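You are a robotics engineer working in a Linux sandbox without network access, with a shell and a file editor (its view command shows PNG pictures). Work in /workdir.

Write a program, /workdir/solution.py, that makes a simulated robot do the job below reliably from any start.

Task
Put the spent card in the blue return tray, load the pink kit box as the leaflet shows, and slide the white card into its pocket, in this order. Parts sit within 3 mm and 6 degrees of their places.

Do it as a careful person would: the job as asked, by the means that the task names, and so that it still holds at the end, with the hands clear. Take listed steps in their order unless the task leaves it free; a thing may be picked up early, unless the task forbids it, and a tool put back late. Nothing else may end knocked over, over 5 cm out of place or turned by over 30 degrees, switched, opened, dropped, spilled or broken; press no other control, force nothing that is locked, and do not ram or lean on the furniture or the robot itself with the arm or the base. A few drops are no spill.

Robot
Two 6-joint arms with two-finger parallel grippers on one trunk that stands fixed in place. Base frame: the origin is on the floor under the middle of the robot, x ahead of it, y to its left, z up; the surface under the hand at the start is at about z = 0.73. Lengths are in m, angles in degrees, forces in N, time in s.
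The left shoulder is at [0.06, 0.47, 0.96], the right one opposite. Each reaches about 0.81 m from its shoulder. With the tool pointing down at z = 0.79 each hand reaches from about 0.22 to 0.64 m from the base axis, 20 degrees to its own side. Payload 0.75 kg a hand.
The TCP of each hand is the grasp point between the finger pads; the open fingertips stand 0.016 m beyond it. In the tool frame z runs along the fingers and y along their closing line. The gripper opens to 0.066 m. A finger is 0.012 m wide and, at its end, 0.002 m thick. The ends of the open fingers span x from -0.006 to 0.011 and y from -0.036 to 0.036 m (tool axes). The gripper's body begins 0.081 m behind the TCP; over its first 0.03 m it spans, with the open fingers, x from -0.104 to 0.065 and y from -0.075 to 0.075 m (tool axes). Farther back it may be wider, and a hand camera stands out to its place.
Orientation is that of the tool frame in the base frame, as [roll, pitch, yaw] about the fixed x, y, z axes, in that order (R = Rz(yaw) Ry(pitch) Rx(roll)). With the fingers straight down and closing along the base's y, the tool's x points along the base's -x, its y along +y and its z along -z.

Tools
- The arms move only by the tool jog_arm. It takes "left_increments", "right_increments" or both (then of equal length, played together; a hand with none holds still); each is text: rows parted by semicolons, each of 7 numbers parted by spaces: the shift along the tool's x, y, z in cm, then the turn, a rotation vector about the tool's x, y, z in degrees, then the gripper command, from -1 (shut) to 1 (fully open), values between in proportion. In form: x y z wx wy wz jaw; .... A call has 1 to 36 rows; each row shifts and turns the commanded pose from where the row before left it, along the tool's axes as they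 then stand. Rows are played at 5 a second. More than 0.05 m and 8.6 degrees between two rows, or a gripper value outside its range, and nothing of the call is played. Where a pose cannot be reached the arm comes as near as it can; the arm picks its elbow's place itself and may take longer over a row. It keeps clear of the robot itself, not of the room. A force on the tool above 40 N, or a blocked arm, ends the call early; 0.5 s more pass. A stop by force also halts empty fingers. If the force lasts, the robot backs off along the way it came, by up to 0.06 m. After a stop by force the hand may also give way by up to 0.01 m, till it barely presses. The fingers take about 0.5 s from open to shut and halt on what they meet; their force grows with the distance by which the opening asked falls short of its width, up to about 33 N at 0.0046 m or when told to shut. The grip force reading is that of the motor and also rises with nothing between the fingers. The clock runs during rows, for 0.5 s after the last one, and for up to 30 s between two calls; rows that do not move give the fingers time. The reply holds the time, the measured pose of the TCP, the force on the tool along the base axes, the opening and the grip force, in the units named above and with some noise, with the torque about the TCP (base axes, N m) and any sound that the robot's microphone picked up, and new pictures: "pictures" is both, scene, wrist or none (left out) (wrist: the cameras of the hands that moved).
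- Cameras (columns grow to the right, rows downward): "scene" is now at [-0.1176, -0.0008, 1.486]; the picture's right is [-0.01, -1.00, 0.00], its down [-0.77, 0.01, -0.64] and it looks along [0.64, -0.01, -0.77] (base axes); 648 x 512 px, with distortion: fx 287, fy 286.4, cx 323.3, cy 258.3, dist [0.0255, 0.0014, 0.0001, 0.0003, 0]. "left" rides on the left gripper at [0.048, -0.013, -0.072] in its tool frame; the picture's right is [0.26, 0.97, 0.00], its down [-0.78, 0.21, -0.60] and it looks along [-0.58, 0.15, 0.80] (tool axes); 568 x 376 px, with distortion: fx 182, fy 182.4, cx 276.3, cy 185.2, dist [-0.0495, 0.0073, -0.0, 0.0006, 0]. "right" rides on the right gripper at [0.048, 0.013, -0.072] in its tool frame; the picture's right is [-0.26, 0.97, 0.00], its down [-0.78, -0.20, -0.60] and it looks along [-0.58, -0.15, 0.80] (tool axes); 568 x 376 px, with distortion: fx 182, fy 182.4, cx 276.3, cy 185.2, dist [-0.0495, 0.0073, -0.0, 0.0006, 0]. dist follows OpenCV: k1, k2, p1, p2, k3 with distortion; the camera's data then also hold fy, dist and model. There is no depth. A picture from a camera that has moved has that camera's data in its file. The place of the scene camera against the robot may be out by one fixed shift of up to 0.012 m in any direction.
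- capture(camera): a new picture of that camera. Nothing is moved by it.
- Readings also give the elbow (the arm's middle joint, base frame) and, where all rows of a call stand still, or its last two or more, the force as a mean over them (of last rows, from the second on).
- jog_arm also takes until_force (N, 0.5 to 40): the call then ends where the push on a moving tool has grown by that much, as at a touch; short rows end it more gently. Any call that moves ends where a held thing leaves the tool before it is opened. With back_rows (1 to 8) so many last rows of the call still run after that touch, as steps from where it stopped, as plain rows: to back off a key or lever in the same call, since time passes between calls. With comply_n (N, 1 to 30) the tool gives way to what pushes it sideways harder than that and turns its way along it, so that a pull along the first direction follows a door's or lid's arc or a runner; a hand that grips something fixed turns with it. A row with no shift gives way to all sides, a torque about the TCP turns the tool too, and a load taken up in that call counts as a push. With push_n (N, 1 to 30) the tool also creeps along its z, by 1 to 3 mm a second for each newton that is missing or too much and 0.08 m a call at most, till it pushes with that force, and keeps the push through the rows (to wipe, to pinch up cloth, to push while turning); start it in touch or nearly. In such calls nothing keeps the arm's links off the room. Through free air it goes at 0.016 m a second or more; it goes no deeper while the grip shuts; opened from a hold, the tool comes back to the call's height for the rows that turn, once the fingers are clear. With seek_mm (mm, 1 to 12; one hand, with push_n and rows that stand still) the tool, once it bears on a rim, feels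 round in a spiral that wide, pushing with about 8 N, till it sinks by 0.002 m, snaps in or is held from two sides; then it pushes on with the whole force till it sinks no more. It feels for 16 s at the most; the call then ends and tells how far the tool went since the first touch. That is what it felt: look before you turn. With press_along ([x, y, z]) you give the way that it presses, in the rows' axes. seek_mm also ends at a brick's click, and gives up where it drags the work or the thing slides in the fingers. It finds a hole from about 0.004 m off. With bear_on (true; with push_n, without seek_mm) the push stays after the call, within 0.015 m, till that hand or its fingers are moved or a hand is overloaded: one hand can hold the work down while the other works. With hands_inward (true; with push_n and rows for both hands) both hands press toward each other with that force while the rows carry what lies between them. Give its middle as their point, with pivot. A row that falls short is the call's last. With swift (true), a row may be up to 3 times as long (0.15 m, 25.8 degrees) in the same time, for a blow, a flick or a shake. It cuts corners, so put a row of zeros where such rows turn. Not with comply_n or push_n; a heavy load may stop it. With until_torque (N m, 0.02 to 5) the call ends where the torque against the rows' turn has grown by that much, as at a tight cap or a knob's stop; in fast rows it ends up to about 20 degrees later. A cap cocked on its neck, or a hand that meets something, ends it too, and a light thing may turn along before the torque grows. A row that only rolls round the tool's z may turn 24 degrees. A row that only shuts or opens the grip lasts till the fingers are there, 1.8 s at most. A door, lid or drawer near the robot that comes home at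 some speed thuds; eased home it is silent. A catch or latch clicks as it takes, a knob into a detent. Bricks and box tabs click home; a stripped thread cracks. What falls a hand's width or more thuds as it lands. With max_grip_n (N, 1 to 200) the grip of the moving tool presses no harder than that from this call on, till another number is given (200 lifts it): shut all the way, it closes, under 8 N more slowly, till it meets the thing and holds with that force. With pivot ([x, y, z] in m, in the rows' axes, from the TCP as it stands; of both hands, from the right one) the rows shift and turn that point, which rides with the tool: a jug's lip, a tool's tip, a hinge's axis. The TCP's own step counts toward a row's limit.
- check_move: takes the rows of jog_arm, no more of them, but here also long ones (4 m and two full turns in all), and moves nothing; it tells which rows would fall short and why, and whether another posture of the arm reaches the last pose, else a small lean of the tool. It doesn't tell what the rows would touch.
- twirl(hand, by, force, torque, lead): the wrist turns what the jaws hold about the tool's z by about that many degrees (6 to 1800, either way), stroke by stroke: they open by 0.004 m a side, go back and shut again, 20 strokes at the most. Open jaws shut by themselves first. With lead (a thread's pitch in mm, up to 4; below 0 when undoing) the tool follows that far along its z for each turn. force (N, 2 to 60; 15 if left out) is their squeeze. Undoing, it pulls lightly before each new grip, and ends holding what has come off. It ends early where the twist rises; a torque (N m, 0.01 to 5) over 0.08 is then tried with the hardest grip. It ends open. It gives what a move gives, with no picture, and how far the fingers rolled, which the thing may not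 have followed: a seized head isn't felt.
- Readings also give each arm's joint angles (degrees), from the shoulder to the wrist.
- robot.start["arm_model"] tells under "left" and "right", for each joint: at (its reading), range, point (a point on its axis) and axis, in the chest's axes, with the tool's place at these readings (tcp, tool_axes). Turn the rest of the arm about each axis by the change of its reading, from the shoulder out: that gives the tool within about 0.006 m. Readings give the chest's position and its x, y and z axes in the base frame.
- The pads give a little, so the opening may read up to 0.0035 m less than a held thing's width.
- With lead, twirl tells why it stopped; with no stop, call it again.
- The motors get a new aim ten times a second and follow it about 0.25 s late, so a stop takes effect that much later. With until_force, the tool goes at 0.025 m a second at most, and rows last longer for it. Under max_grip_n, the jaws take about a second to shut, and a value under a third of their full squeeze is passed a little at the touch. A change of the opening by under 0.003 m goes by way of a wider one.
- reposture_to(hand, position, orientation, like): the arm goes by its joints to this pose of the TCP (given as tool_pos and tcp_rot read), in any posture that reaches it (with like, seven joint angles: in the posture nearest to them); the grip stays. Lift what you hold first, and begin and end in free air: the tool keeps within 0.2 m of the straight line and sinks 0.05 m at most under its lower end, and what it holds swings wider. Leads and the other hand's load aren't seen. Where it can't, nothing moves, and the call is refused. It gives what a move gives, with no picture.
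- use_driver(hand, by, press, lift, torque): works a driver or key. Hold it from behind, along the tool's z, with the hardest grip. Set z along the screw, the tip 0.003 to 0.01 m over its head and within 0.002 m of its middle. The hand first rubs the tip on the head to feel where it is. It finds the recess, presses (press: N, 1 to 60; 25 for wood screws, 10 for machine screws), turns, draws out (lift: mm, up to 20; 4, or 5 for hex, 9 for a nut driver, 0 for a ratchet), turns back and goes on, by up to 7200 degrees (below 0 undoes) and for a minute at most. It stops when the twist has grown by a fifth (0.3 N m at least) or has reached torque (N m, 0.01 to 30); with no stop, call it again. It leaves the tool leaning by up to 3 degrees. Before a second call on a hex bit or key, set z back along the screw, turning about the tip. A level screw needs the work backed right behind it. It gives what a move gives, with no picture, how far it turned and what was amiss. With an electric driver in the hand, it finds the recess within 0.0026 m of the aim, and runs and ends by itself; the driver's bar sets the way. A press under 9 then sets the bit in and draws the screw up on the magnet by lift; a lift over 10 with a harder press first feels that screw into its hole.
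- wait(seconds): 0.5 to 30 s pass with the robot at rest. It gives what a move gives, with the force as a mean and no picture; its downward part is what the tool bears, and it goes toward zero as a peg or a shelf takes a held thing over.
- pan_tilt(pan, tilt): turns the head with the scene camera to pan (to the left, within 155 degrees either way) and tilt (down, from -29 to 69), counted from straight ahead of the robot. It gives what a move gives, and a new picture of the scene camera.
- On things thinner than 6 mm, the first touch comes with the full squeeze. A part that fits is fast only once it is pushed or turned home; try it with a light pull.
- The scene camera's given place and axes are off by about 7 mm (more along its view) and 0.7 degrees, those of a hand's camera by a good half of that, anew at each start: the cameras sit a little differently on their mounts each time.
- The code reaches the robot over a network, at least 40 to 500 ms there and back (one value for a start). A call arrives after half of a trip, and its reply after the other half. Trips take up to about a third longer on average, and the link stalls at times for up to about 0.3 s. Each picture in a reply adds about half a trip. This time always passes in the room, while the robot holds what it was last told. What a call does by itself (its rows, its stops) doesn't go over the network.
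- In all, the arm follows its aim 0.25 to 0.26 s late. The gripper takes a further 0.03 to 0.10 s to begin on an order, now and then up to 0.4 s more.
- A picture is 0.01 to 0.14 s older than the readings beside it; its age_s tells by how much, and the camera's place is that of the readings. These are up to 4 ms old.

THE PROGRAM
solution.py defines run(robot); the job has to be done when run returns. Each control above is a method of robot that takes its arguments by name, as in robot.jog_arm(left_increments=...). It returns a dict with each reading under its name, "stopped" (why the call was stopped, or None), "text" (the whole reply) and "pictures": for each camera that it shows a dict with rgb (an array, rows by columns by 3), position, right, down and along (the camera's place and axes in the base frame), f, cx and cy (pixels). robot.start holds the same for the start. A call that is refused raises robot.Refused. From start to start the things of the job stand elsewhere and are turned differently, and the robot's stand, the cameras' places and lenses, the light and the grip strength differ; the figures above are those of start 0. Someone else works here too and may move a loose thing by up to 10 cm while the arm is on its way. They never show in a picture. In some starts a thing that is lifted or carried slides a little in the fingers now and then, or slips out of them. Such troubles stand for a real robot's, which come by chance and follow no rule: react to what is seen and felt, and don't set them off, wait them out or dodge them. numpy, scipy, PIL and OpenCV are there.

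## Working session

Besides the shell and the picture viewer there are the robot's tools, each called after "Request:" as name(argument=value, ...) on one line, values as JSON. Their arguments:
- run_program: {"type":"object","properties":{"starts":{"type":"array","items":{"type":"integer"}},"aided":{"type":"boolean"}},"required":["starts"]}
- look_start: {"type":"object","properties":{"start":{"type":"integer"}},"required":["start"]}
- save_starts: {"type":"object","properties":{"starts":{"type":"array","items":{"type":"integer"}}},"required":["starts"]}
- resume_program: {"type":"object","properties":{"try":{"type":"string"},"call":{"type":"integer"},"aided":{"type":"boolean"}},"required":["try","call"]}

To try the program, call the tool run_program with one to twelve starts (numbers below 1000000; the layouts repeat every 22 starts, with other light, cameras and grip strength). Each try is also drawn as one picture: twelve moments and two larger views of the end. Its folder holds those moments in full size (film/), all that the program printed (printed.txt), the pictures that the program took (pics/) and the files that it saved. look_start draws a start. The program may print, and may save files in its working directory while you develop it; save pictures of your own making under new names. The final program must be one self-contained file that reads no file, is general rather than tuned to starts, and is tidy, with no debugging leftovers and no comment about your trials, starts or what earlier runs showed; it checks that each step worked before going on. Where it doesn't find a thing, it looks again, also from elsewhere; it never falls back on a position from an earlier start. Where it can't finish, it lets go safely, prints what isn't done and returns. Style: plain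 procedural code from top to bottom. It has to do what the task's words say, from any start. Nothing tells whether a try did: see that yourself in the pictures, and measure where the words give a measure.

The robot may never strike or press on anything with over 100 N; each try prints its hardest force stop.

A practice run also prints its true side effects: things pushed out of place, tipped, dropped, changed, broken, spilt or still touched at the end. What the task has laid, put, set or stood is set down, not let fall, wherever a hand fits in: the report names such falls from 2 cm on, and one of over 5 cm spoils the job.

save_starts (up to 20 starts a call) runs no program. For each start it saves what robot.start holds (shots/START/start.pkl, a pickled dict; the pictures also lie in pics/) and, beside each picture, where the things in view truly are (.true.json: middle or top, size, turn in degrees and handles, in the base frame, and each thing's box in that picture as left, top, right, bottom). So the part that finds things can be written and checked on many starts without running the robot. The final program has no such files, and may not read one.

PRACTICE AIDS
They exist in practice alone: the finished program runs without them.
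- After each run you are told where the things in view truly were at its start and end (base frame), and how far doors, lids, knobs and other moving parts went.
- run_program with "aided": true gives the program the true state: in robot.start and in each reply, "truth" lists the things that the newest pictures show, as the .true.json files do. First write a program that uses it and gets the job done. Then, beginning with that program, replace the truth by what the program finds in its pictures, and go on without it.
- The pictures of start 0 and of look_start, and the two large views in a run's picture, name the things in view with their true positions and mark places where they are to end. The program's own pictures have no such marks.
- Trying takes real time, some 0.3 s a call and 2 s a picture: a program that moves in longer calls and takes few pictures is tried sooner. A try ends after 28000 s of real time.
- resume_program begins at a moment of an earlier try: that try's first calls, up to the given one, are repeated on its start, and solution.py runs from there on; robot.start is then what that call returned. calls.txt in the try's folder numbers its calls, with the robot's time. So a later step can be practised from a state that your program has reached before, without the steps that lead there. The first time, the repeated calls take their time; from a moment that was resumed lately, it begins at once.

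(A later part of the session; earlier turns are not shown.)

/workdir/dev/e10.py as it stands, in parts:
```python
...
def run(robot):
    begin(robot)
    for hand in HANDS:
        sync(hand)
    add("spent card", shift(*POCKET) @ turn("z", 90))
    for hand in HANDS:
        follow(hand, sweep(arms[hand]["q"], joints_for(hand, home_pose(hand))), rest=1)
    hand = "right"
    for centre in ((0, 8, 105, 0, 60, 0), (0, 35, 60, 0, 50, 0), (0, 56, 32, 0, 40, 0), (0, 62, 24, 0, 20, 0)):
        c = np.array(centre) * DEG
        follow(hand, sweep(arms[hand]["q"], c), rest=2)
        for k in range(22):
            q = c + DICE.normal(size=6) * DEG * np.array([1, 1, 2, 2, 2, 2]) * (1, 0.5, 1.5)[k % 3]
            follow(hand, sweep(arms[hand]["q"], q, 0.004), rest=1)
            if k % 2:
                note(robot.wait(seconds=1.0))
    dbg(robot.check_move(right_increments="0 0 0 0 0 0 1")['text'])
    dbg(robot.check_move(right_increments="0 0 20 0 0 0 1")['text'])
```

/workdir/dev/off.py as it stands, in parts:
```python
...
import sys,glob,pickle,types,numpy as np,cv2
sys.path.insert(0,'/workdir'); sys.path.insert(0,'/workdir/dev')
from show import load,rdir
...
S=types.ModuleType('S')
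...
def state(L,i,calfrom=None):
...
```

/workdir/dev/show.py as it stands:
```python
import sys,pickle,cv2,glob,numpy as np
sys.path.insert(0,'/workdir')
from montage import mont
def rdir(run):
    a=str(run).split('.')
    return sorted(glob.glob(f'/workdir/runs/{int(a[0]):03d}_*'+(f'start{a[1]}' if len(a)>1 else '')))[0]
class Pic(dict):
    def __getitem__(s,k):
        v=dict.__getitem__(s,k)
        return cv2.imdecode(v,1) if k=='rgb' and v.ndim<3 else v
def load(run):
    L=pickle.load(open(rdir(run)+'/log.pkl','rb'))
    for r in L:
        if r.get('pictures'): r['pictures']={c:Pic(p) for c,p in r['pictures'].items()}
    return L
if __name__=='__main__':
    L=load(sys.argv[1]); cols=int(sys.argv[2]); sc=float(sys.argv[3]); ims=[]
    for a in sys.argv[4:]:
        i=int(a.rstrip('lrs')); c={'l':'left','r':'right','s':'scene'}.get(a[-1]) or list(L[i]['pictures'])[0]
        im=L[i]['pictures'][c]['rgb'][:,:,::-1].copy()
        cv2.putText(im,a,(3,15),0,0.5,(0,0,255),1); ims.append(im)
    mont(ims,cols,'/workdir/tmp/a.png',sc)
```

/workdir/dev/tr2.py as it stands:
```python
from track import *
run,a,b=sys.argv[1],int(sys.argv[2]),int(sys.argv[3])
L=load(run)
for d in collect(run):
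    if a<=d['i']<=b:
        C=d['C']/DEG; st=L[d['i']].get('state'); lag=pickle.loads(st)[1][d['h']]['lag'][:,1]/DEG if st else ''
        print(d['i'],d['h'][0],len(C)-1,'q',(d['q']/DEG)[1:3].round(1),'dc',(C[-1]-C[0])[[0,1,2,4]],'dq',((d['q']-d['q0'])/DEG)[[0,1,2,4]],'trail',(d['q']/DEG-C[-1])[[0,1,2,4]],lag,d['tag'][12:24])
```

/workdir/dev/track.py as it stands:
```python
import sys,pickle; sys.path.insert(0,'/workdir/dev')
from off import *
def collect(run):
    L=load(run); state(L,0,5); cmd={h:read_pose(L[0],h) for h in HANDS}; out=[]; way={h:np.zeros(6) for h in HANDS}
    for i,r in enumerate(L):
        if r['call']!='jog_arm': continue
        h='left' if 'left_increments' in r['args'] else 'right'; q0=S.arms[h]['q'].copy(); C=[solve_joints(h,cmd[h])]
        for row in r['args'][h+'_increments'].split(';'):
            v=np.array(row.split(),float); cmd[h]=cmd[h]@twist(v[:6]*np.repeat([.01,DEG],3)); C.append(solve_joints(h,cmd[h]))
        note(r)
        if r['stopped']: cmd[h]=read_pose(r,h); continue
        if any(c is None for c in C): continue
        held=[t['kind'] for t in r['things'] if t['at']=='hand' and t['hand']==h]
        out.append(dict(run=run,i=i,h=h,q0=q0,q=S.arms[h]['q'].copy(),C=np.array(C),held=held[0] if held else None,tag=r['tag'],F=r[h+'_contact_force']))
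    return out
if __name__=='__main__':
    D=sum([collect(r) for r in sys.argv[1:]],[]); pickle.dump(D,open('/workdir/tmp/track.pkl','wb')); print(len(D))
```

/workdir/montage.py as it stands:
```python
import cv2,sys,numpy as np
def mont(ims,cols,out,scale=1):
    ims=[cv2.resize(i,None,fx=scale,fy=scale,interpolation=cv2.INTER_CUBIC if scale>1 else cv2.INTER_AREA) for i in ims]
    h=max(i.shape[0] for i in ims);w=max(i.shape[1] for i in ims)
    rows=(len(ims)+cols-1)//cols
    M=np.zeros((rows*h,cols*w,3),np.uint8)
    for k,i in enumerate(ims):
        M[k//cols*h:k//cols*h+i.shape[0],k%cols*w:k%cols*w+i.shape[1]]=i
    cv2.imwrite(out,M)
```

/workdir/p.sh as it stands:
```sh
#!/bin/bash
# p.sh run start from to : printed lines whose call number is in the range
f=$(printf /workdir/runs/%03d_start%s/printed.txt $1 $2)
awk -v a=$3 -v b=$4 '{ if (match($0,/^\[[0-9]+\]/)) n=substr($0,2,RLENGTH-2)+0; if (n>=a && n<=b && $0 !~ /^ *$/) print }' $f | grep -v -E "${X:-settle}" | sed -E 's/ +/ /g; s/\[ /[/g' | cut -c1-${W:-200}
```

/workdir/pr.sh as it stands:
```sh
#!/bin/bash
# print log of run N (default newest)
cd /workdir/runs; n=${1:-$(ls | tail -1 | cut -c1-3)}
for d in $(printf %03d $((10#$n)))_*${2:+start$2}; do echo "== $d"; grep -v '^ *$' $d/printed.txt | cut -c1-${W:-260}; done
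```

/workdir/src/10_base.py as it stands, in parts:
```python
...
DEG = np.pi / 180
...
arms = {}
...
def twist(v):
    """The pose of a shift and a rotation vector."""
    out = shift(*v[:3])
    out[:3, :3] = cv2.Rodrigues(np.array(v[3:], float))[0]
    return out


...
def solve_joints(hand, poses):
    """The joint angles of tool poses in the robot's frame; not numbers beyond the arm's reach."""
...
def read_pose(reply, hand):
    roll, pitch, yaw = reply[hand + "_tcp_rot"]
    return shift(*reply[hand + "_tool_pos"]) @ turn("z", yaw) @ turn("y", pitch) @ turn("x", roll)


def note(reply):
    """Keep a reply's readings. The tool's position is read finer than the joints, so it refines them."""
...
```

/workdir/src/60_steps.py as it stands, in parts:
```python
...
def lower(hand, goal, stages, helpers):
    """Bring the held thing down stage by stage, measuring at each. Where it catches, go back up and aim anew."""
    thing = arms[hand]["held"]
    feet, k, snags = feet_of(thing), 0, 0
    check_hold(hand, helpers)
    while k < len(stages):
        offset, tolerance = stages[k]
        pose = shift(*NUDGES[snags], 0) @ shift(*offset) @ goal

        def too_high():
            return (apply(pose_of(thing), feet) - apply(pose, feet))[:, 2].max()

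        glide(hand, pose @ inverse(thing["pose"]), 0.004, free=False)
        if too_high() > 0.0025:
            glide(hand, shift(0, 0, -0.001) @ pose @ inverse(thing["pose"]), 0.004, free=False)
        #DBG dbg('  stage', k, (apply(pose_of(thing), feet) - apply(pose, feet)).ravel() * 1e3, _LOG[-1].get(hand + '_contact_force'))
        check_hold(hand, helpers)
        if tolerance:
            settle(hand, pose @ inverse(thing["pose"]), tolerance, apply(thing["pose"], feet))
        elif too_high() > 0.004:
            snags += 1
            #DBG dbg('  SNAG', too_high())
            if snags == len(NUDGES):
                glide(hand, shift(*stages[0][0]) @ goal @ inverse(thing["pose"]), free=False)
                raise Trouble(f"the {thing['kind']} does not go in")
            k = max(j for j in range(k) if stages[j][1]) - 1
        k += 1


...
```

```bash
cd /workdir && export OPENBLAS_NUM_THREADS=1 && ./pr.sh 17 28 | tail -4 | cut -c1-200; cat > dev/tr5.py <<'EOF'
import sys; sys.path.insert(0,'/workdir/dev')
from off import *
L=load(sys.argv[1]); state(L,0,5); h='right'; cmd=read_pose(L[0],h)
for i,r in enumerate(L):
    if r['call'] not in('jog_arm','wait'): continue
    q0=S.arms[h]['q'].copy(); c0=solve_joints(h,cmd); n=0
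    for row in r['args'].get(h+'_increments','').split(';'):
        if row: v=np.array(row.split(),float); cmd=cmd@twist(v[:6]*np.repeat([.01,DEG],3)); n+=1
    note(r); c=solve_joints(h,cmd); q=S.arms[h]['q']
    if int(sys.argv[2])<=i<=int(sys.argv[3]): print(i,r['call'][0],n,'q',(q/DEG)[1:3].round(1),'dc',(c-c0)/DEG,'tr',(q-c)/DEG, r[h+'_contact_force'])
EOF
python3 dev/tr5.py 17 8 18; python3 dev/tr5.py 17 44 52; python3 dev/tr5.py 17 78 128
```

```text
  File "solution.py", line 774, in play
    raise Trouble(f"the {hand} arm stopped: {reply['stopped']}")
<run_path>.Trouble: the right arm stopped: stopped in row 16 (right hand): the force on the tool passed its limit at 40 N (the readings are from after the stop); the commanded pose is now the measured
cpu 0.648583202 wall 269.7313904762268 calls 129 pics 5
8 j 4 q [  8.2 106.2] dc [-0.   -2.13  1.07  0.6  -1.06  0.61] tr [-0.    2.14 -0.27 -0.41  0.35 -0.17] [8.1, -0.7, -0.3]
9 j 6 q [  8.7 105. ] dc [ 0.56  2.42 -2.42 -1.66  0.69 -1.08] tr [ 0.03  0.25  0.99 -0.15  0.02  0.41] [-4.1, -1.2, -0.6]
10 w 0 q [  8.7 104.9] dc [0. 0. 0. 0. 0. 0.] tr [ 0.04  0.27  0.9  -0.15  0.02  0.41] [-4.4, -0.3, -0.2]
11 j 17 q [  7.4 101.4] dc [-4.47 -2.87 -3.42 -0.85 -1.22 -1.19] tr [ 0.03  1.87  0.79  0.11  0.   -0.1 ] [1.1, 0.6, -3.4]
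12 j 16 q [  9.1 104.5] dc [4.15 3.33 3.92 5.12 0.68 2.15] tr [-0.34  0.2  -0.02 -0.01  0.14 -0.35] [2.2, -0.4, 3.3]
13 w 0 q [  9.2 104.5] dc [0. 0. 0. 0. 0. 0.] tr [-0.29  0.25  0.01  0.01  0.14 -0.35] [1.6, -0.5, 1.5]
14 j 6 q [  8.4 104.2] dc [ 0.11 -2.78 -0.79 -4.1   0.77 -0.73] tr [-0.2   2.28  0.5   0.31  0.19 -0.22] [0.8, -0.3, -3.9]
15 j 8 q [  7.5 104.4] dc [-2.15 -0.6   0.72  2.77  1.01  1.27] tr [ 0.    1.98 -0.08 -0.07  0.1  -0.29] [8.8, 0.4, 0.0]
16 w 0 q [  7.4 104.5] dc [0. 0. 0. 0. 0. 0.] tr [-0.01  1.9   0.02 -0.08  0.1  -0.29] [7.1, 0.3, -0.8]
17 j 8 q [  7.7 106.7] dc [ 1.05  2.11  2.16  1.37 -3.4   1.89] tr [-0.15  0.06  0.08 -0.05  0.26 -0.08] [1.9, -0.8, 3.2]
18 j 9 q [  8.4 105.5] dc [ 1.3   0.65 -1.86 -3.61  4.28 -1.52] tr [-0.21  0.13  0.78  0.08 -0.   -0.06] [-6.1, -0.5, -0.6]
44 w 0 q [35.5 60.4] dc [0. 0. 0. 0. 0. 0.] tr [-0.26  2.94 -0.08  0.37  0.46 -0.37] [11.0, -0.3, 0.3]
45 j 16 q [34.3 54.4] dc [ 1.97 -0.99 -6.56 -0.84 -2.79  3.42] tr [-0.32  2.79  0.52  0.12  0.15 -0.3 ] [8.9, -0.6, -0.3]
46 j 12 q [34.9 58.1] dc [-0.99  2.83  4.45 -0.58  2.8  -6.6 ] tr [-0.08  0.55 -0.23  0.09  0.15  0.  ] [2.9, 0.8, 2.0]
47 w 0 q [34.9 58.2] dc [0. 0. 0. 0. 0. 0.] tr [-0.1   0.56 -0.13  0.11  0.15  0.  ] [2.7, 0.1, 2.6]
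48 j 4 q [35.1 58.7] dc [ 0.6   0.    0.63 -1.35  0.48  2.93] tr [-0.26  0.7  -0.29  0.04  0.36 -0.33] [3.0, -0.2, 3.2]
49 j 17 q [34.7 65.5] dc [-1.17 -2.52  6.72  2.61 -0.62 -4.46] tr [-0.11  2.88 -0.19  0.33  0.08 -0.37] [9.0, -0.1, -0.8]
50 w 0 q [34.7 65.5] dc [0. 0. 0. 0. 0. 0.] tr [-0.14  2.84 -0.18  0.43  0.1  -0.37] [7.9, 0.4, -0.3]
51 j 13 q [35.9 62.3] dc [ 2.66  3.48 -3.84 -0.35  2.02  5.69] tr [-0.29  0.57  0.46  0.08  0.08 -0.36] [-3.0, -0.5, 0.1]
52 j 12 q [35.1 58.5] dc [-1.54 -3.29 -3.7   1.4  -4.05 -1.37] tr [-0.01  3.09  0.36  0.19  0.63 -0.19] [-1.0, 0.2, -3.4]
78 w 0 q [56.3 32.4] dc [0. 0. 0. 0. 0. 0.] tr [-0.24  2.84  0.57  0.05  0.16 -0.1 ] [18.1, 0.1, 0.8]
79 j 14 q [54.8 28.4] dc [-1.54 -1.47 -4.13  6.05  2.41 -1.58] tr [-0.09  2.84  0.72  0.1  -0.15 -0.42] [20.3, 0.1, 2.6]
80 j 9 q [55.9 24.4] dc [-0.2   2.57 -2.14 -4.47 -3.53 -0.62] tr [-0.13  1.41 -1.08  0.66  0.93 -0.5 ] [3.9, 0.9, 1.5]
81 w 0 q [56.  24.5] dc [0. 0. 0. 0. 0. 0.] tr [-0.14  1.44 -1.03  0.66  0.92 -0.5 ] [3.2, 0.0, 2.1]
82 j 16 q [58.2 31.3] dc [-0.11  0.6   5.75 -1.87  2.67  3.22] tr [-0.14  3.09  0.03  0.53  0.03 -0.52] [19.0, -0.8, -0.6]
83 j 8 q [57.3 30.5] dc [-1.13 -1.18 -0.43  2.62 -4.47  1.66] tr [ 0.01  3.34 -0.33 -0.09  0.62 -0.08] [17.1, -0.8, 0.4]
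84 w 0 q [57.2 30.6] dc [0. 0. 0. 0. 0. 0.] tr [ 0.    3.25 -0.24 -0.09  0.61 -0.08] [16.3, -0.8, 0.9]
85 j 14 q [56.4 34.2] dc [ 2.77 -0.47  2.83 -8.58  4.45 -3.13] tr [-0.34  2.92  0.54  0.59 -0.03 -0.46] [20.5, 0.8, 0.4]
86 j 11 q [55.4 31.7] dc [-1.43 -0.78 -2.11  8.12 -0.86  0.  ] tr [-0.11  2.72  0.15  0.27  0.72 -0.66] [-4.4, 0.1, -4.1]
87 w 0 q [55.4 31.6] dc [0. 0. 0. 0. 0. 0.] tr [-0.11  2.7   0.04  0.27  0.72 -0.66] [-4.5, 0.8, -3.5]
88 j 12 q [54.9 35. ] dc [ 2.13 -1.14  3.73 -0.   -2.35 -0.56] tr [-0.42  3.33 -0.3   0.58  0.45 -0.6 ] [14.7, 0.3, 0.4]
89 j 12 q [55.5 32.8] dc [-2.9   3.29 -2.83 -1.88  0.46  1.95] tr [-0.08  0.65  0.34  0.94  0.3  -0.95] [-18.2, 0.6, -2.9]
90 w 0 q [55.5 32.7] dc [0. 0. 0. 0. 0. 0.] tr [-0.1   0.68  0.25  0.95  0.3  -0.95] [-15.7, 0.1, -1.9]
91 j 6 q [55.6 32.4] dc [ 1.55 -0.13 -0.27  0.75  2.3  -1.08] tr [-0.26  0.89  0.24  0.3  -0.18 -0.47] [-0.2, -0.6, 0.6]
92 j 8 q [53.3 35.1] dc [-0.25 -4.14  1.99 -0.45  1.26 -0.78] tr [-0.08  2.73  0.95  0.54 -0.44 -0.39] [19.6, 1.6, 1.0]
93 w 0 q [53.2 35.2] dc [0. 0. 0. 0. 0. 0.] tr [-0.09  2.65  1.04  0.54 -0.45 -0.39] [18.2, 0.2, 0.7]
94 j 8 q [54.4 33.9] dc [-0.08  3.33 -0.6  -2.66 -3.15  1.73] tr [-0.16  0.52  0.34  0.61  0.29 -0.51] [-14.7, 0.3, -1.1]
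95 j 9 q [56.2 31.4] dc [ 0.6   1.51 -2.36  2.28  1.99 -0.92] tr [-0.26  0.79  0.17  0.33  0.28 -0.4 ] [-17.6, -0.2, -3.1]
96 w 0 q [56.3 31.2] dc [0. 0. 0. 0. 0. 0.] tr [-0.24  0.89 -0.03  0.33  0.37 -0.4 ] [-6.2, 0.2, 1.0]
97 j 13 q [57.4 26.3] dc [ 1.77  0.76 -4.13  7.49 -1.44 -2.57] tr [-0.17  1.24 -0.78  0.04  0.83 -0.12] [-16.7, -0.6, -3.3]
98 j 15 q [56.3 31.9] dc [-1.32 -3.1   4.9  -5.79  2.87  4.79] tr [-0.1   3.19 -0.04  0.83  0.38 -1.12] [20.7, 1.0, 0.7]
99 w 0 q [56.2 32. ] dc [0. 0. 0. 0. 0. 0.] tr [-0.12  3.13  0.02  0.83  0.37 -1.12] [18.7, 0.2, 0.4]
100 j 9 q [57.2 33.2] dc [-2.12  2.88  1.32 -1.02 -2.77 -2.93] tr [-0.07  1.26 -0.1   0.75  0.24 -0.78] [8.4, -0.4, 1.7]
101 j 12 q [55.2 28.5] dc [ 1.08 -4.   -3.88  3.07  2.38 -0.  ] tr [-0.22  3.22 -0.93  0.28  0.96 -0.48] [-5.7, -0.4, -2.8]
102 w 0 q [55.1 28.2] dc [0. 0. 0. 0. 0. 0.] tr [-0.18  3.2  -1.21  0.17  1.15 -0.48] [-5.2, 0.1, -3.1]
103 j 10 q [57.2 30. ] dc [ 0.47  4.24  1.16 -3.87  0.12  2.83] tr [-0.17  1.02 -0.56  0.34  0.54 -0.42] [6.3, 0.2, 3.0]
104 j 6 q [56.9 31. ] dc [-0.81 -2.81  0.99 -0.   -2.6  -1.92] tr [-0.    3.52 -0.56  0.45  0.95 -0.29] [9.8, -0.4, -0.5]
105 w 0 q [56.8 31. ] dc [0. 0. 0. 0. 0. 0.] tr [-0.03  3.47 -0.55  0.45  0.84 -0.29] [6.6, 1.2, -1.7]
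106 j 9 q [55.4 28. ] dc [-1.31 -1.51 -2.38 -0.49 -2.29  1.24] tr [ 0.01  3.54 -1.19  0.44  1.33 -0.63] [-4.3, 0.9, -3.7]
107 j 12 q [56.1 31.7] dc [ 2.18  2.55  3.56  0.95  4.05 -1.22] tr [-0.27  1.68 -1.05  0.29  0.58 -0.31] [6.8, 0.9, 1.9]
108 w 0 q [56.1 31.8] dc [0. 0. 0. 0. 0. 0.] tr [-0.25  1.68 -0.94  0.29  0.59 -0.31] [4.0, 0.1, 1.1]
109 j 6 q [61.3 25.7] dc [ -0.96   6.12  -8.14   1.16 -21.16  -0.19] tr [-0.02  0.72  1.06  0.93  0.23 -0.92] [-7.1, 0.4, 0.2]
110 j 7 q [60.1 25.4] dc [ 1.78 -3.2   0.18  0.5  -0.    1.8 ] tr [-0.22  2.73  0.6   0.43  0.44 -0.71] [-4.2, -0.6, -3.1]
111 j 14 q [61.  21.9] dc [-2.52  4.71 -2.42  0.08 -0.68 -0.43] tr [-0.06 -1.05 -0.48  1.44  0.9  -1.59] [-26.5, 0.1, 0.8]
112 w 0 q [61.  21.9] dc [0. 0. 0. 0. 0. 0.] tr [-0.08 -1.05 -0.48  1.44  0.9  -1.59] [-26.5, 2.3, 0.6]
113 j 10 q [62.7 23.2] dc [ 0.34 -0.22  2.44  1.92 -0.08 -9.52] tr [-0.22  0.89 -1.6   1.12  1.39 -1.17] [1.5, 0.3, 2.9]
114 j 8 q [62.9 23.6] dc [-0.35 -2.63  0.   -2.12  2.89  8.96] tr [-0.09  3.69 -1.19  1.04  0.92 -1.33] [17.9, -0.5, -0.7]
115 w 0 q [62.8 24.2] dc [0. 0. 0. 0. 0. 0.] tr [-0.09  3.57 -0.59  1.04  0.63 -1.33] [17.3, -1.1, -1.5]
116 j 4 q [62.2 26.1] dc [ 0.    0.01  1.46 -1.65  0.04 -0.36] tr [-0.14  3.01 -0.15  0.19  0.37 -0.47] [6.3, -0.1, -1.3]
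117 j 8 q [61.7 27.6] dc [-0.94 -0.52  1.6  -1.96  4.03 -2.72] tr [-0.13  3.06 -0.24  0.96  0.44 -0.85] [6.8, 0.0, -2.1]
118 w 0 q [61.7 27.6] dc [0. 0. 0. 0. 0. 0.] tr [-0.14  3.01 -0.26  0.96  0.43 -0.85] [5.9, 0.1, -2.0]
119 j 17 q [62.8 24.1] dc [ 2.9   3.16 -4.25  5.1  -9.01  5.77] tr [-0.28  0.96  0.51  1.25  0.37 -1.42] [3.4, -1.1, 1.1]
120 j 8 q [62.4 24. ] dc [-1.2  -3.2   1.33 -1.81  4.24 -0.79] tr [-0.19  3.78 -0.91  1.86  0.43 -1.83] [11.3, -0.1, -2.1]
121 w 0 q [62.4 24. ] dc [0. 0. 0. 0. 0. 0.] tr [-0.18  3.75 -0.95  1.86  0.51 -1.83] [11.4, -0.4, -2.2]
122 j 9 q [62.2 22.8] dc [ 1.91  4.42 -2.47 -1.09  0.84 -1.64] tr [-0.31 -0.86  0.33  1.35  0.27 -1.39] [-1.7, 0.1, 4.5]
123 j 9 q [63.5 26.4] dc [-1.54 -0.95  3.58 -0.4  -2.58 -1.63] tr [-0.13  1.42  0.37  0.85  0.17 -0.66] [-4.7, -0.1, -0.2]
124 w 0 q [63.5 26.1] dc [0. 0. 0. 0. 0. 0.] tr [-0.11  1.36  0.05  0.85  0.47 -0.76] [-12.1, -1.1, -0.4]
125 j 8 q [62.4 22.8] dc [-0.75 -3.11 -2.67  1.62 -0.38 -0.7 ] tr [ 0.03  3.37 -0.56  0.63  0.66 -0.76] [17.0, 0.8, -1.1]
126 j 13 q [64.  26.3] dc [-1.21  3.85  4.34  0.31 -1.28  1.71] tr [-0.04  1.11 -1.44  1.02  1.01 -1.08] [0.8, 0.4, 3.5]
127 w 0 q [64.  26.3] dc [0. 0. 0. 0. 0. 0.] tr [-0.06  1.15 -1.4   1.02  0.92 -1.08] [-0.6, -0.5, 1.4]
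128 j 20 q [61.2 22.6] dc [ 1.41 -4.61 -8.2  -3.18  2.01  3.37] tr [-0.59  2.95  3.1   2.5   1.02 -2.65] [2.6, 0.6, -0.8]
```

```bash
cd /workdir && export OPENBLAS_NUM_THREADS=1 && ./p.sh 15 41 124 182 | cut -c1-150; python3 dev/tr2.py 15.41 126 150 | cut -c1-160
```

```text
[124] locate pin (71.0 109.7 115.6 | yaw 130.0 lean 1.7) moved [-1.76 -1.38 -1.24 -1.57 1.49 -0.28] 93 0.79 0.75 (160, 0.87) w 18.9
[125] stage 1 [0.7 -2.44 1.94] [-5.3, 3.6, -1.1]
[126] locate pin (70.1 108.0 114.3 | yaw 130.0 lean 0.4) moved [-0.03 -0.11 -0.25 0.13 -0.51 -0.05] 93 0.76 0.76 (158, 0.87) w 18.9
[131] stage 2 [2.51 -0.44 5.85] [4.1, -5.3, 9.5]
[132] locate pin (70.3 109.7 100.2 | yaw 130.0 lean 1.6) moved [1.9 1.27 1.45 1.4 -1.89 0.12] 74 0.76 0.75 (157, 0.86) w 18.9
[132] SNAG 0.007208671784360493
[133] stage 1 [-0.15 -0.46 -3.26] [17.4, -10.7, -3.7]
[134] locate pin (69.5 109.9 109.5 | yaw 130.0 lean 2.0) moved [0.29 0.17 -0.07 0.73 -1.24 0.02] 95 0.75 0.70 (156, 0.87) w 18.9
[138] stage 2 [3.63 -0.07 11.65] [-0.7, -1.1, 11.5]
[139] locate pin (72.8 109.6 104.1 | yaw 129.0 lean 1.7) moved [0.26 -0.06 -0.21 -0.02 -0.45 -0.09] 95 0.77 0.71 (144, 0.8) w 18.9
[139] SNAG 0.011096853010716015
[140] stage 1 [-1.12 -0.38 -2.84] [4.0, -2.3, -5.0]
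[141] locate pin (70.1 110.1 110.1 | yaw 129.9 lean 0.3) moved [0.16 0.39 0.2 0.18 0.55 0.16] 94 0.72 0.70 (151, 0.85) w 18.9
[147] stage 2 [4.66 -1.52 13.45] [1.8, -1.4, 7.5]
[148] locate pin (73.1 109.7 106.1 | yaw 129.6 lean 3.2) moved [2.93 1.16 0.15 1.59 -4.44 -0.24] 99 0.76 0.69 (145, 0.82) w 18.8
[148] SNAG 0.013110736818317911
[149] stage 1 [1.03 0.44 2.25] [13.3, -8.5, -4.1]
[150] locate pin (69.5 110.2 115.4 | yaw 129.8 lean 0.4) moved [0.21 0.19 0.18 -0.19 -0.15 -0.08] 98 0.83 0.71 (158, 0.83) w 18.8
[156] stage 2 [4.96 -1.89 19.52] [-10.6, 5.5, 9.2]
[157] locate pin (73.0 108.3 111.8 | yaw 129.0 lean 1.4) moved [0.24 -0.1 -0.22 0.28 -0.81 -0.06] 98 0.81 0.68 (156, 0.83) w 18.4
[157] SNAG 0.018805080104127042
[159] stage 1 [1.86 -2.07 5.11] [10.7, -7.6, -3.1]
[160] locate pin (72.3 109.7 118.2 | yaw 130.0 lean 0.8) moved [-0.03 -0.17 0.09 -0.46 0.14 -0.11] 98 0.78 0.68 (154, 0.81) w 18.4
[166] stage 2 [5.85 -0.1 20.06] [2.5, -1.4, 12.8]
[167] locate pin (75.2 111.4 112.7 | yaw 128.8 lean 2.4) moved [0.04 0.17 0.02 0.19 -0.03 0.05] 98 0.79 0.68 (148, 0.77) w 18.4
[167] SNAG 0.019700831630720173
[168] stage 1 [1.19 3.58 -1.89] [-7.0, 5.7, 1.6]
[169] locate pin (73.1 111.7 110.8 | yaw 129.4 lean 0.8) moved [-1.69 -1.12 0.04 0.25 0.32 0.12] 98 0.68 0.67 (149, 0.81) w 18.4
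[174] stage 2 [5.67 -3.06 20.21] [-4.5, 2.4, 11.6]
[175] locate pin (73.2 106.0 112.9 | yaw 128.7 lean 2.4) moved [1.83 1.24 0.02 -0.15 -0.47 -0.15] 97 0.82 0.68 (158, 0.82) w 18.4
[175] SNAG 0.019855073969428483
Setback: the pin does not go in.
[176] SETBACK 317.9
[176] truth [([-206, -158, 0], -39.0, 0), ([71, 110, 114], -30.0, 2), ([-247, -306, 0], -32.0, 0)]
[178] locate pin (70.5 110.0 115.7 | yaw 129.8 lean 0.6) moved [-0.13 -0.05 0. -0.22 0.33 -0.01] 97 0.77 0.66 (163, 0.86) w 18.4
[178] PLAN pin (70.5 110.0 115.7 | yaw 129.8 lean 0.6) -28.4 left carry [-0.38 -0.08 38.88] (65.8 109.9 146.1 | yaw -179.2 lean 127.0) -> goal (70.0 1
[180] locate pin (72.3 110.7 134.4 | yaw 150.0 lean 0.7) moved [-0.22 -0.46 0.14 0.3 -0.79 -0.05] 96 0.78 0.68 (108, 0.85) w 18.5
[182] stage 0 [3.53 -3.43 13.03] [8.8, -8.0, -2.3]
127 l 1 q [63.7 28.9] dc [ 0.   -2.71  2.38 -1.81] dq [-0.   -0.83  3.19 -1.49] trail [-0.04  2.71 -0.99  1.18]  glide<settle
128 l 2 q [63.9 27.4] dc [ 0.   -0.22 -0.76 -0.01] dq [ 0.    0.21 -1.47 -0.08] trail [-0.03  3.14 -1.7   1.12]  glide<settle
129 l 1 q [63.5 28.7] dc [ 0.   -0.36  1.05 -0.07] dq [-0.   -0.42  1.29 -0.4 ] trail [-0.03  3.08 -1.46  0.8 ]  glide<settle
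130 l 6 q [64.  30.1] dc [-0.    3.05  2.44 -2.93] dq [ 0.04  0.5   1.39 -2.31] trail [ 0.01  0.53 -2.51  1.41]  glide<lower<
131 l 3 q [63.8 30.6] dc [ 0.   -0.    0.1  -0.14] dq [-0.01 -0.18  0.51 -0.6 ] trail [-0.    0.35 -2.11  0.95]  glide<lower<
133 l 5 q [61.5 34. ] dc [-0.24 -5.87  4.27 -2.97] dq [-0.15 -2.3   3.38 -2.03] trail [ 0.09  3.92 -3.    1.9 ]  glide<lower<
135 l 2 q [59.4 38.9] dc [-0.   -1.58  3.94 -3.63] dq [-0.01 -2.1   4.92 -4.07] trail [ 0.07  3.39 -2.02  1.45]  glide<settle
136 l 1 q [59.1 39.2] dc [-0.   -0.28  0.23 -0.28] dq [-0.01 -0.3   0.31 -0.69] trail [ 0.07  3.37 -1.94  1.04]  glide<settle
137 l 6 q [59.5 40.6] dc [-0.    3.99  1.44 -2.4 ] dq [-0.09  0.38  1.39 -2.6 ] trail [-0.03 -0.24 -1.99  0.84]  glide<lower<
138 l 5 q [59.5 40.7] dc [ 0.    0.07 -0.    0.13] dq [-0.02 -0.03  0.09 -0.1 ] trail [-0.04 -0.34 -1.89  0.62]  glide<lower<
140 l 5 q [59.3 39.3] dc [ 0.14 -3.84 -2.24  2.37] dq [ 0.12 -0.16 -1.38  2.4 ] trail [-0.06  3.34 -1.03  0.65]  glide<lower<
142 l 1 q [59.7 38.4] dc [-0.    3.47 -1.5   1.19] dq [ 0.02  0.4  -0.9   0.99] trail [-0.04  0.27 -0.43  0.45]  glide<settle
143 l 1 q [59.9 37.8] dc [-0.    0.15 -0.53  0.23] dq [ 0.02  0.21 -0.59  0.41] trail [-0.02  0.34 -0.49  0.62]  glide<settle
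144 l 1 q [60.  37.5] dc [-0.   0.  -0.2  0. ] dq [-0.01  0.11 -0.31  0.09] trail [-0.03  0.45 -0.6   0.71]  glide<settle
145 l 1 q [59.7 37.5] dc [-0.   -2.99  0.   -0.  ] dq [-0.   -0.33 -0.03  0.09] trail [-0.03  3.1  -0.63  0.79]  glide<settle
146 l 7 q [60.5 38.2] dc [ 0.    4.22  1.86 -2.75] dq [-0.04  0.81  0.74 -2.66] trail [-0.07 -0.3  -1.75  0.89]  glide<lower<
147 l 5 q [60.5 38.4] dc [-0.    0.07  0.06 -0.07] dq [ 0.1  -0.03  0.2  -0.49] trail [ 0.03 -0.4  -1.61  0.46]  glide<lower<
149 l 7 q [55.9 47.5] dc [-0.36 -8.03  8.88 -7.78] dq [-0.22 -4.58  9.1  -7.21] trail [ 0.17  3.05 -1.39  1.03]  glide<lower<
```

```bash
cd /workdir && ls -la . src dev && wc -l src/*.py && cat build.sh p.sh
```

```text
.:
total 152
drwxr-xr-x 10 agent agent  4096 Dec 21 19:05 .
drwxr-xr-x 22 root  root   4096 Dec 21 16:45 ..
drwxr-xr-x  2 agent agent  4096 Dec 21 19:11 __pycache__
-rwxr-xr-x  1 agent agent   318 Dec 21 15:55 build.sh
drwxr-xr-x  2 agent agent  4096 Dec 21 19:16 dev
-rw-r--r--  1 agent agent   449 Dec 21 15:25 montage.py
-rwxr-xr-x  1 agent agent   349 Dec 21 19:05 p.sh
drwxr-xr-x  2 agent agent  4096 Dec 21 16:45 pics
-rwxr-xr-x  1 agent agent   228 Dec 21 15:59 pr.sh
drwxr-xr-x 34 agent agent  4096 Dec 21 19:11 runs
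drwxr-xr-x 26 agent agent  4096 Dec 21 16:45 shots
-rw-r--r--  1 agent agent 91144 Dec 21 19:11 solution.py
drwxr-xr-x  2 agent agent  4096 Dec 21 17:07 src
drwxr-xr-x  3 agent agent  4096 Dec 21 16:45 start0
drwxr-xr-x  3 agent agent  4096 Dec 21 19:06 tmp

dev:
total 164
drwxr-xr-x  2 agent agent 4096 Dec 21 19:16 .
drwxr-xr-x 10 agent agent 4096 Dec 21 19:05 ..
-rw-r--r--  1 agent agent 1848 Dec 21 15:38 ba.py
-rw-r--r--  1 agent agent  899 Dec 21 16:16 cmds.py
-rw-r--r--  1 agent agent 1634 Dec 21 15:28 e1.py
-rw-r--r--  1 agent agent 1450 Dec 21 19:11 e10.py
-rw-r--r--  1 agent agent 1332 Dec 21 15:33 e2.py
-rw-r--r--  1 agent agent  600 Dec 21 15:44 e3.py
-rw-r--r--  1 agent agent 3009 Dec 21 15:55 e4.py
-rw-r--r--  1 agent agent 1832 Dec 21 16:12 e5.py
-rw-r--r--  1 agent agent  730 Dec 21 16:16 e6.py
-rw-r--r--  1 agent agent  780 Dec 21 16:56 e7.py
-rw-r--r--  1 agent agent  413 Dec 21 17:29 e8.py
-rw-r--r--  1 agent agent 5900 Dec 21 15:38 edge.py
-rw-r--r--  1 agent agent  840 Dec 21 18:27 f19.py
-rw-r--r--  1 agent agent  977 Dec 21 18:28 f19b.py
-rw-r--r--  1 agent agent 2373 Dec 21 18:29 feas.py
-rw-r--r--  1 agent agent 3607 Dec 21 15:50 fing.py
-rw-r--r--  1 agent agent 2006 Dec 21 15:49 grip.py
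-rw-r--r--  1 agent agent 2788 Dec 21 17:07 harness.py
-rw-r--r--  1 agent agent 1285 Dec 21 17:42 inhand.py
-rw-r--r--  1 agent agent 1861 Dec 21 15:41 kfit.py
-rw-r--r--  1 agent agent 1544 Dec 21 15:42 kfit2.py
-rw-r--r--  1 agent agent 3539 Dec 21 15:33 kin.py
-rw-r--r--  1 agent agent  916 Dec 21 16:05 layouts.py
-rw-r--r--  1 agent agent 3037 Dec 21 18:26 off.py
-rw-r--r--  1 agent agent 1319 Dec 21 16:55 plot.py
-rw-r--r--  1 agent agent  969 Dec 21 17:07 show.py
-rw-r--r--  1 agent agent 1074 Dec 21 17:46 slides.py
-rw-r--r--  1 agent agent  859 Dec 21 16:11 t1.py
-rw-r--r--  1 agent agent 1343 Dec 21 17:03 t2.py
-rw-r--r--  1 agent agent  558 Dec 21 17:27 t3.py
-rw-r--r--  1 agent agent 1148 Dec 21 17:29 t4.py
-rw-r--r--  1 agent agent 1232 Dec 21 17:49 t5.py
-rw-r--r--  1 agent agent  439 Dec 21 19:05 tr2.py
-rw-r--r--  1 agent agent  971 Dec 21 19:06 tr3.py
-rw-r--r--  1 agent agent 1696 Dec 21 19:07 tr4.py
-rw-r--r--  1 agent agent  628 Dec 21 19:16 tr5.py
-rw-r--r--  1 agent agent 1091 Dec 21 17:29 track.py
-rw-r--r--  1 agent agent 1662 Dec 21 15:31 vis.py

src:
total 104
drwxr-xr-x  2 agent agent  4096 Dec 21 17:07 .
drwxr-xr-x 10 agent agent  4096 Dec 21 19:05 ..
-rw-r--r--  1 agent agent  8026 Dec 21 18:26 10_base.py
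-rw-r--r--  1 agent agent 18558 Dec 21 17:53 20_edges.py
-rw-r--r--  1 agent agent 16090 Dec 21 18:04 30_motion.py
-rw-r--r--  1 agent agent  6735 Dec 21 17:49 40_find.py
-rw-r--r--  1 agent agent 10415 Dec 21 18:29 50_grasps.py
-rw-r--r--  1 agent agent 13980 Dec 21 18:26 55_survey.py
-rw-r--r--  1 agent agent  9792 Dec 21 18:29 60_steps.py
-rw-r--r--  1 agent agent  3415 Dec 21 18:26 70_run.py
  232 src/10_base.py
  363 src/20_edges.py
  372 src/30_motion.py
  118 src/40_find.py
  185 src/50_grasps.py
  259 src/55_survey.py
  200 src/60_steps.py
   95 src/70_run.py
 1824 total
#!/bin/bash
# build.sh            -> final program;  build.sh dev [experiment] -> with logging harness
cd /workdir
if [ "$1" = dev ]; then cat src/*.py $2 dev/harness.py | sed 's/#DBG //' > solution.py; else cat src/*.py | grep -v '#DBG ' > solution.py; fi
python3 -m py_compile solution.py && wc -l solution.py; date
#!/bin/bash
# p.sh run start from to : printed lines whose call number is in the range
f=$(printf /workdir/runs/%03d_start%s/printed.txt $1 $2)
awk -v a=$3 -v b=$4 '{ if (match($0,/^\[[0-9]+\]/)) n=substr($0,2,RLENGTH-2)+0; if (n>=a && n<=b && $0 !~ /^ *$/) print }' $f | grep -v -E "${X:-settle}" | sed -E 's/ +/ /g; s/\[ /[/g' | cut -c1-${W:-200}
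```

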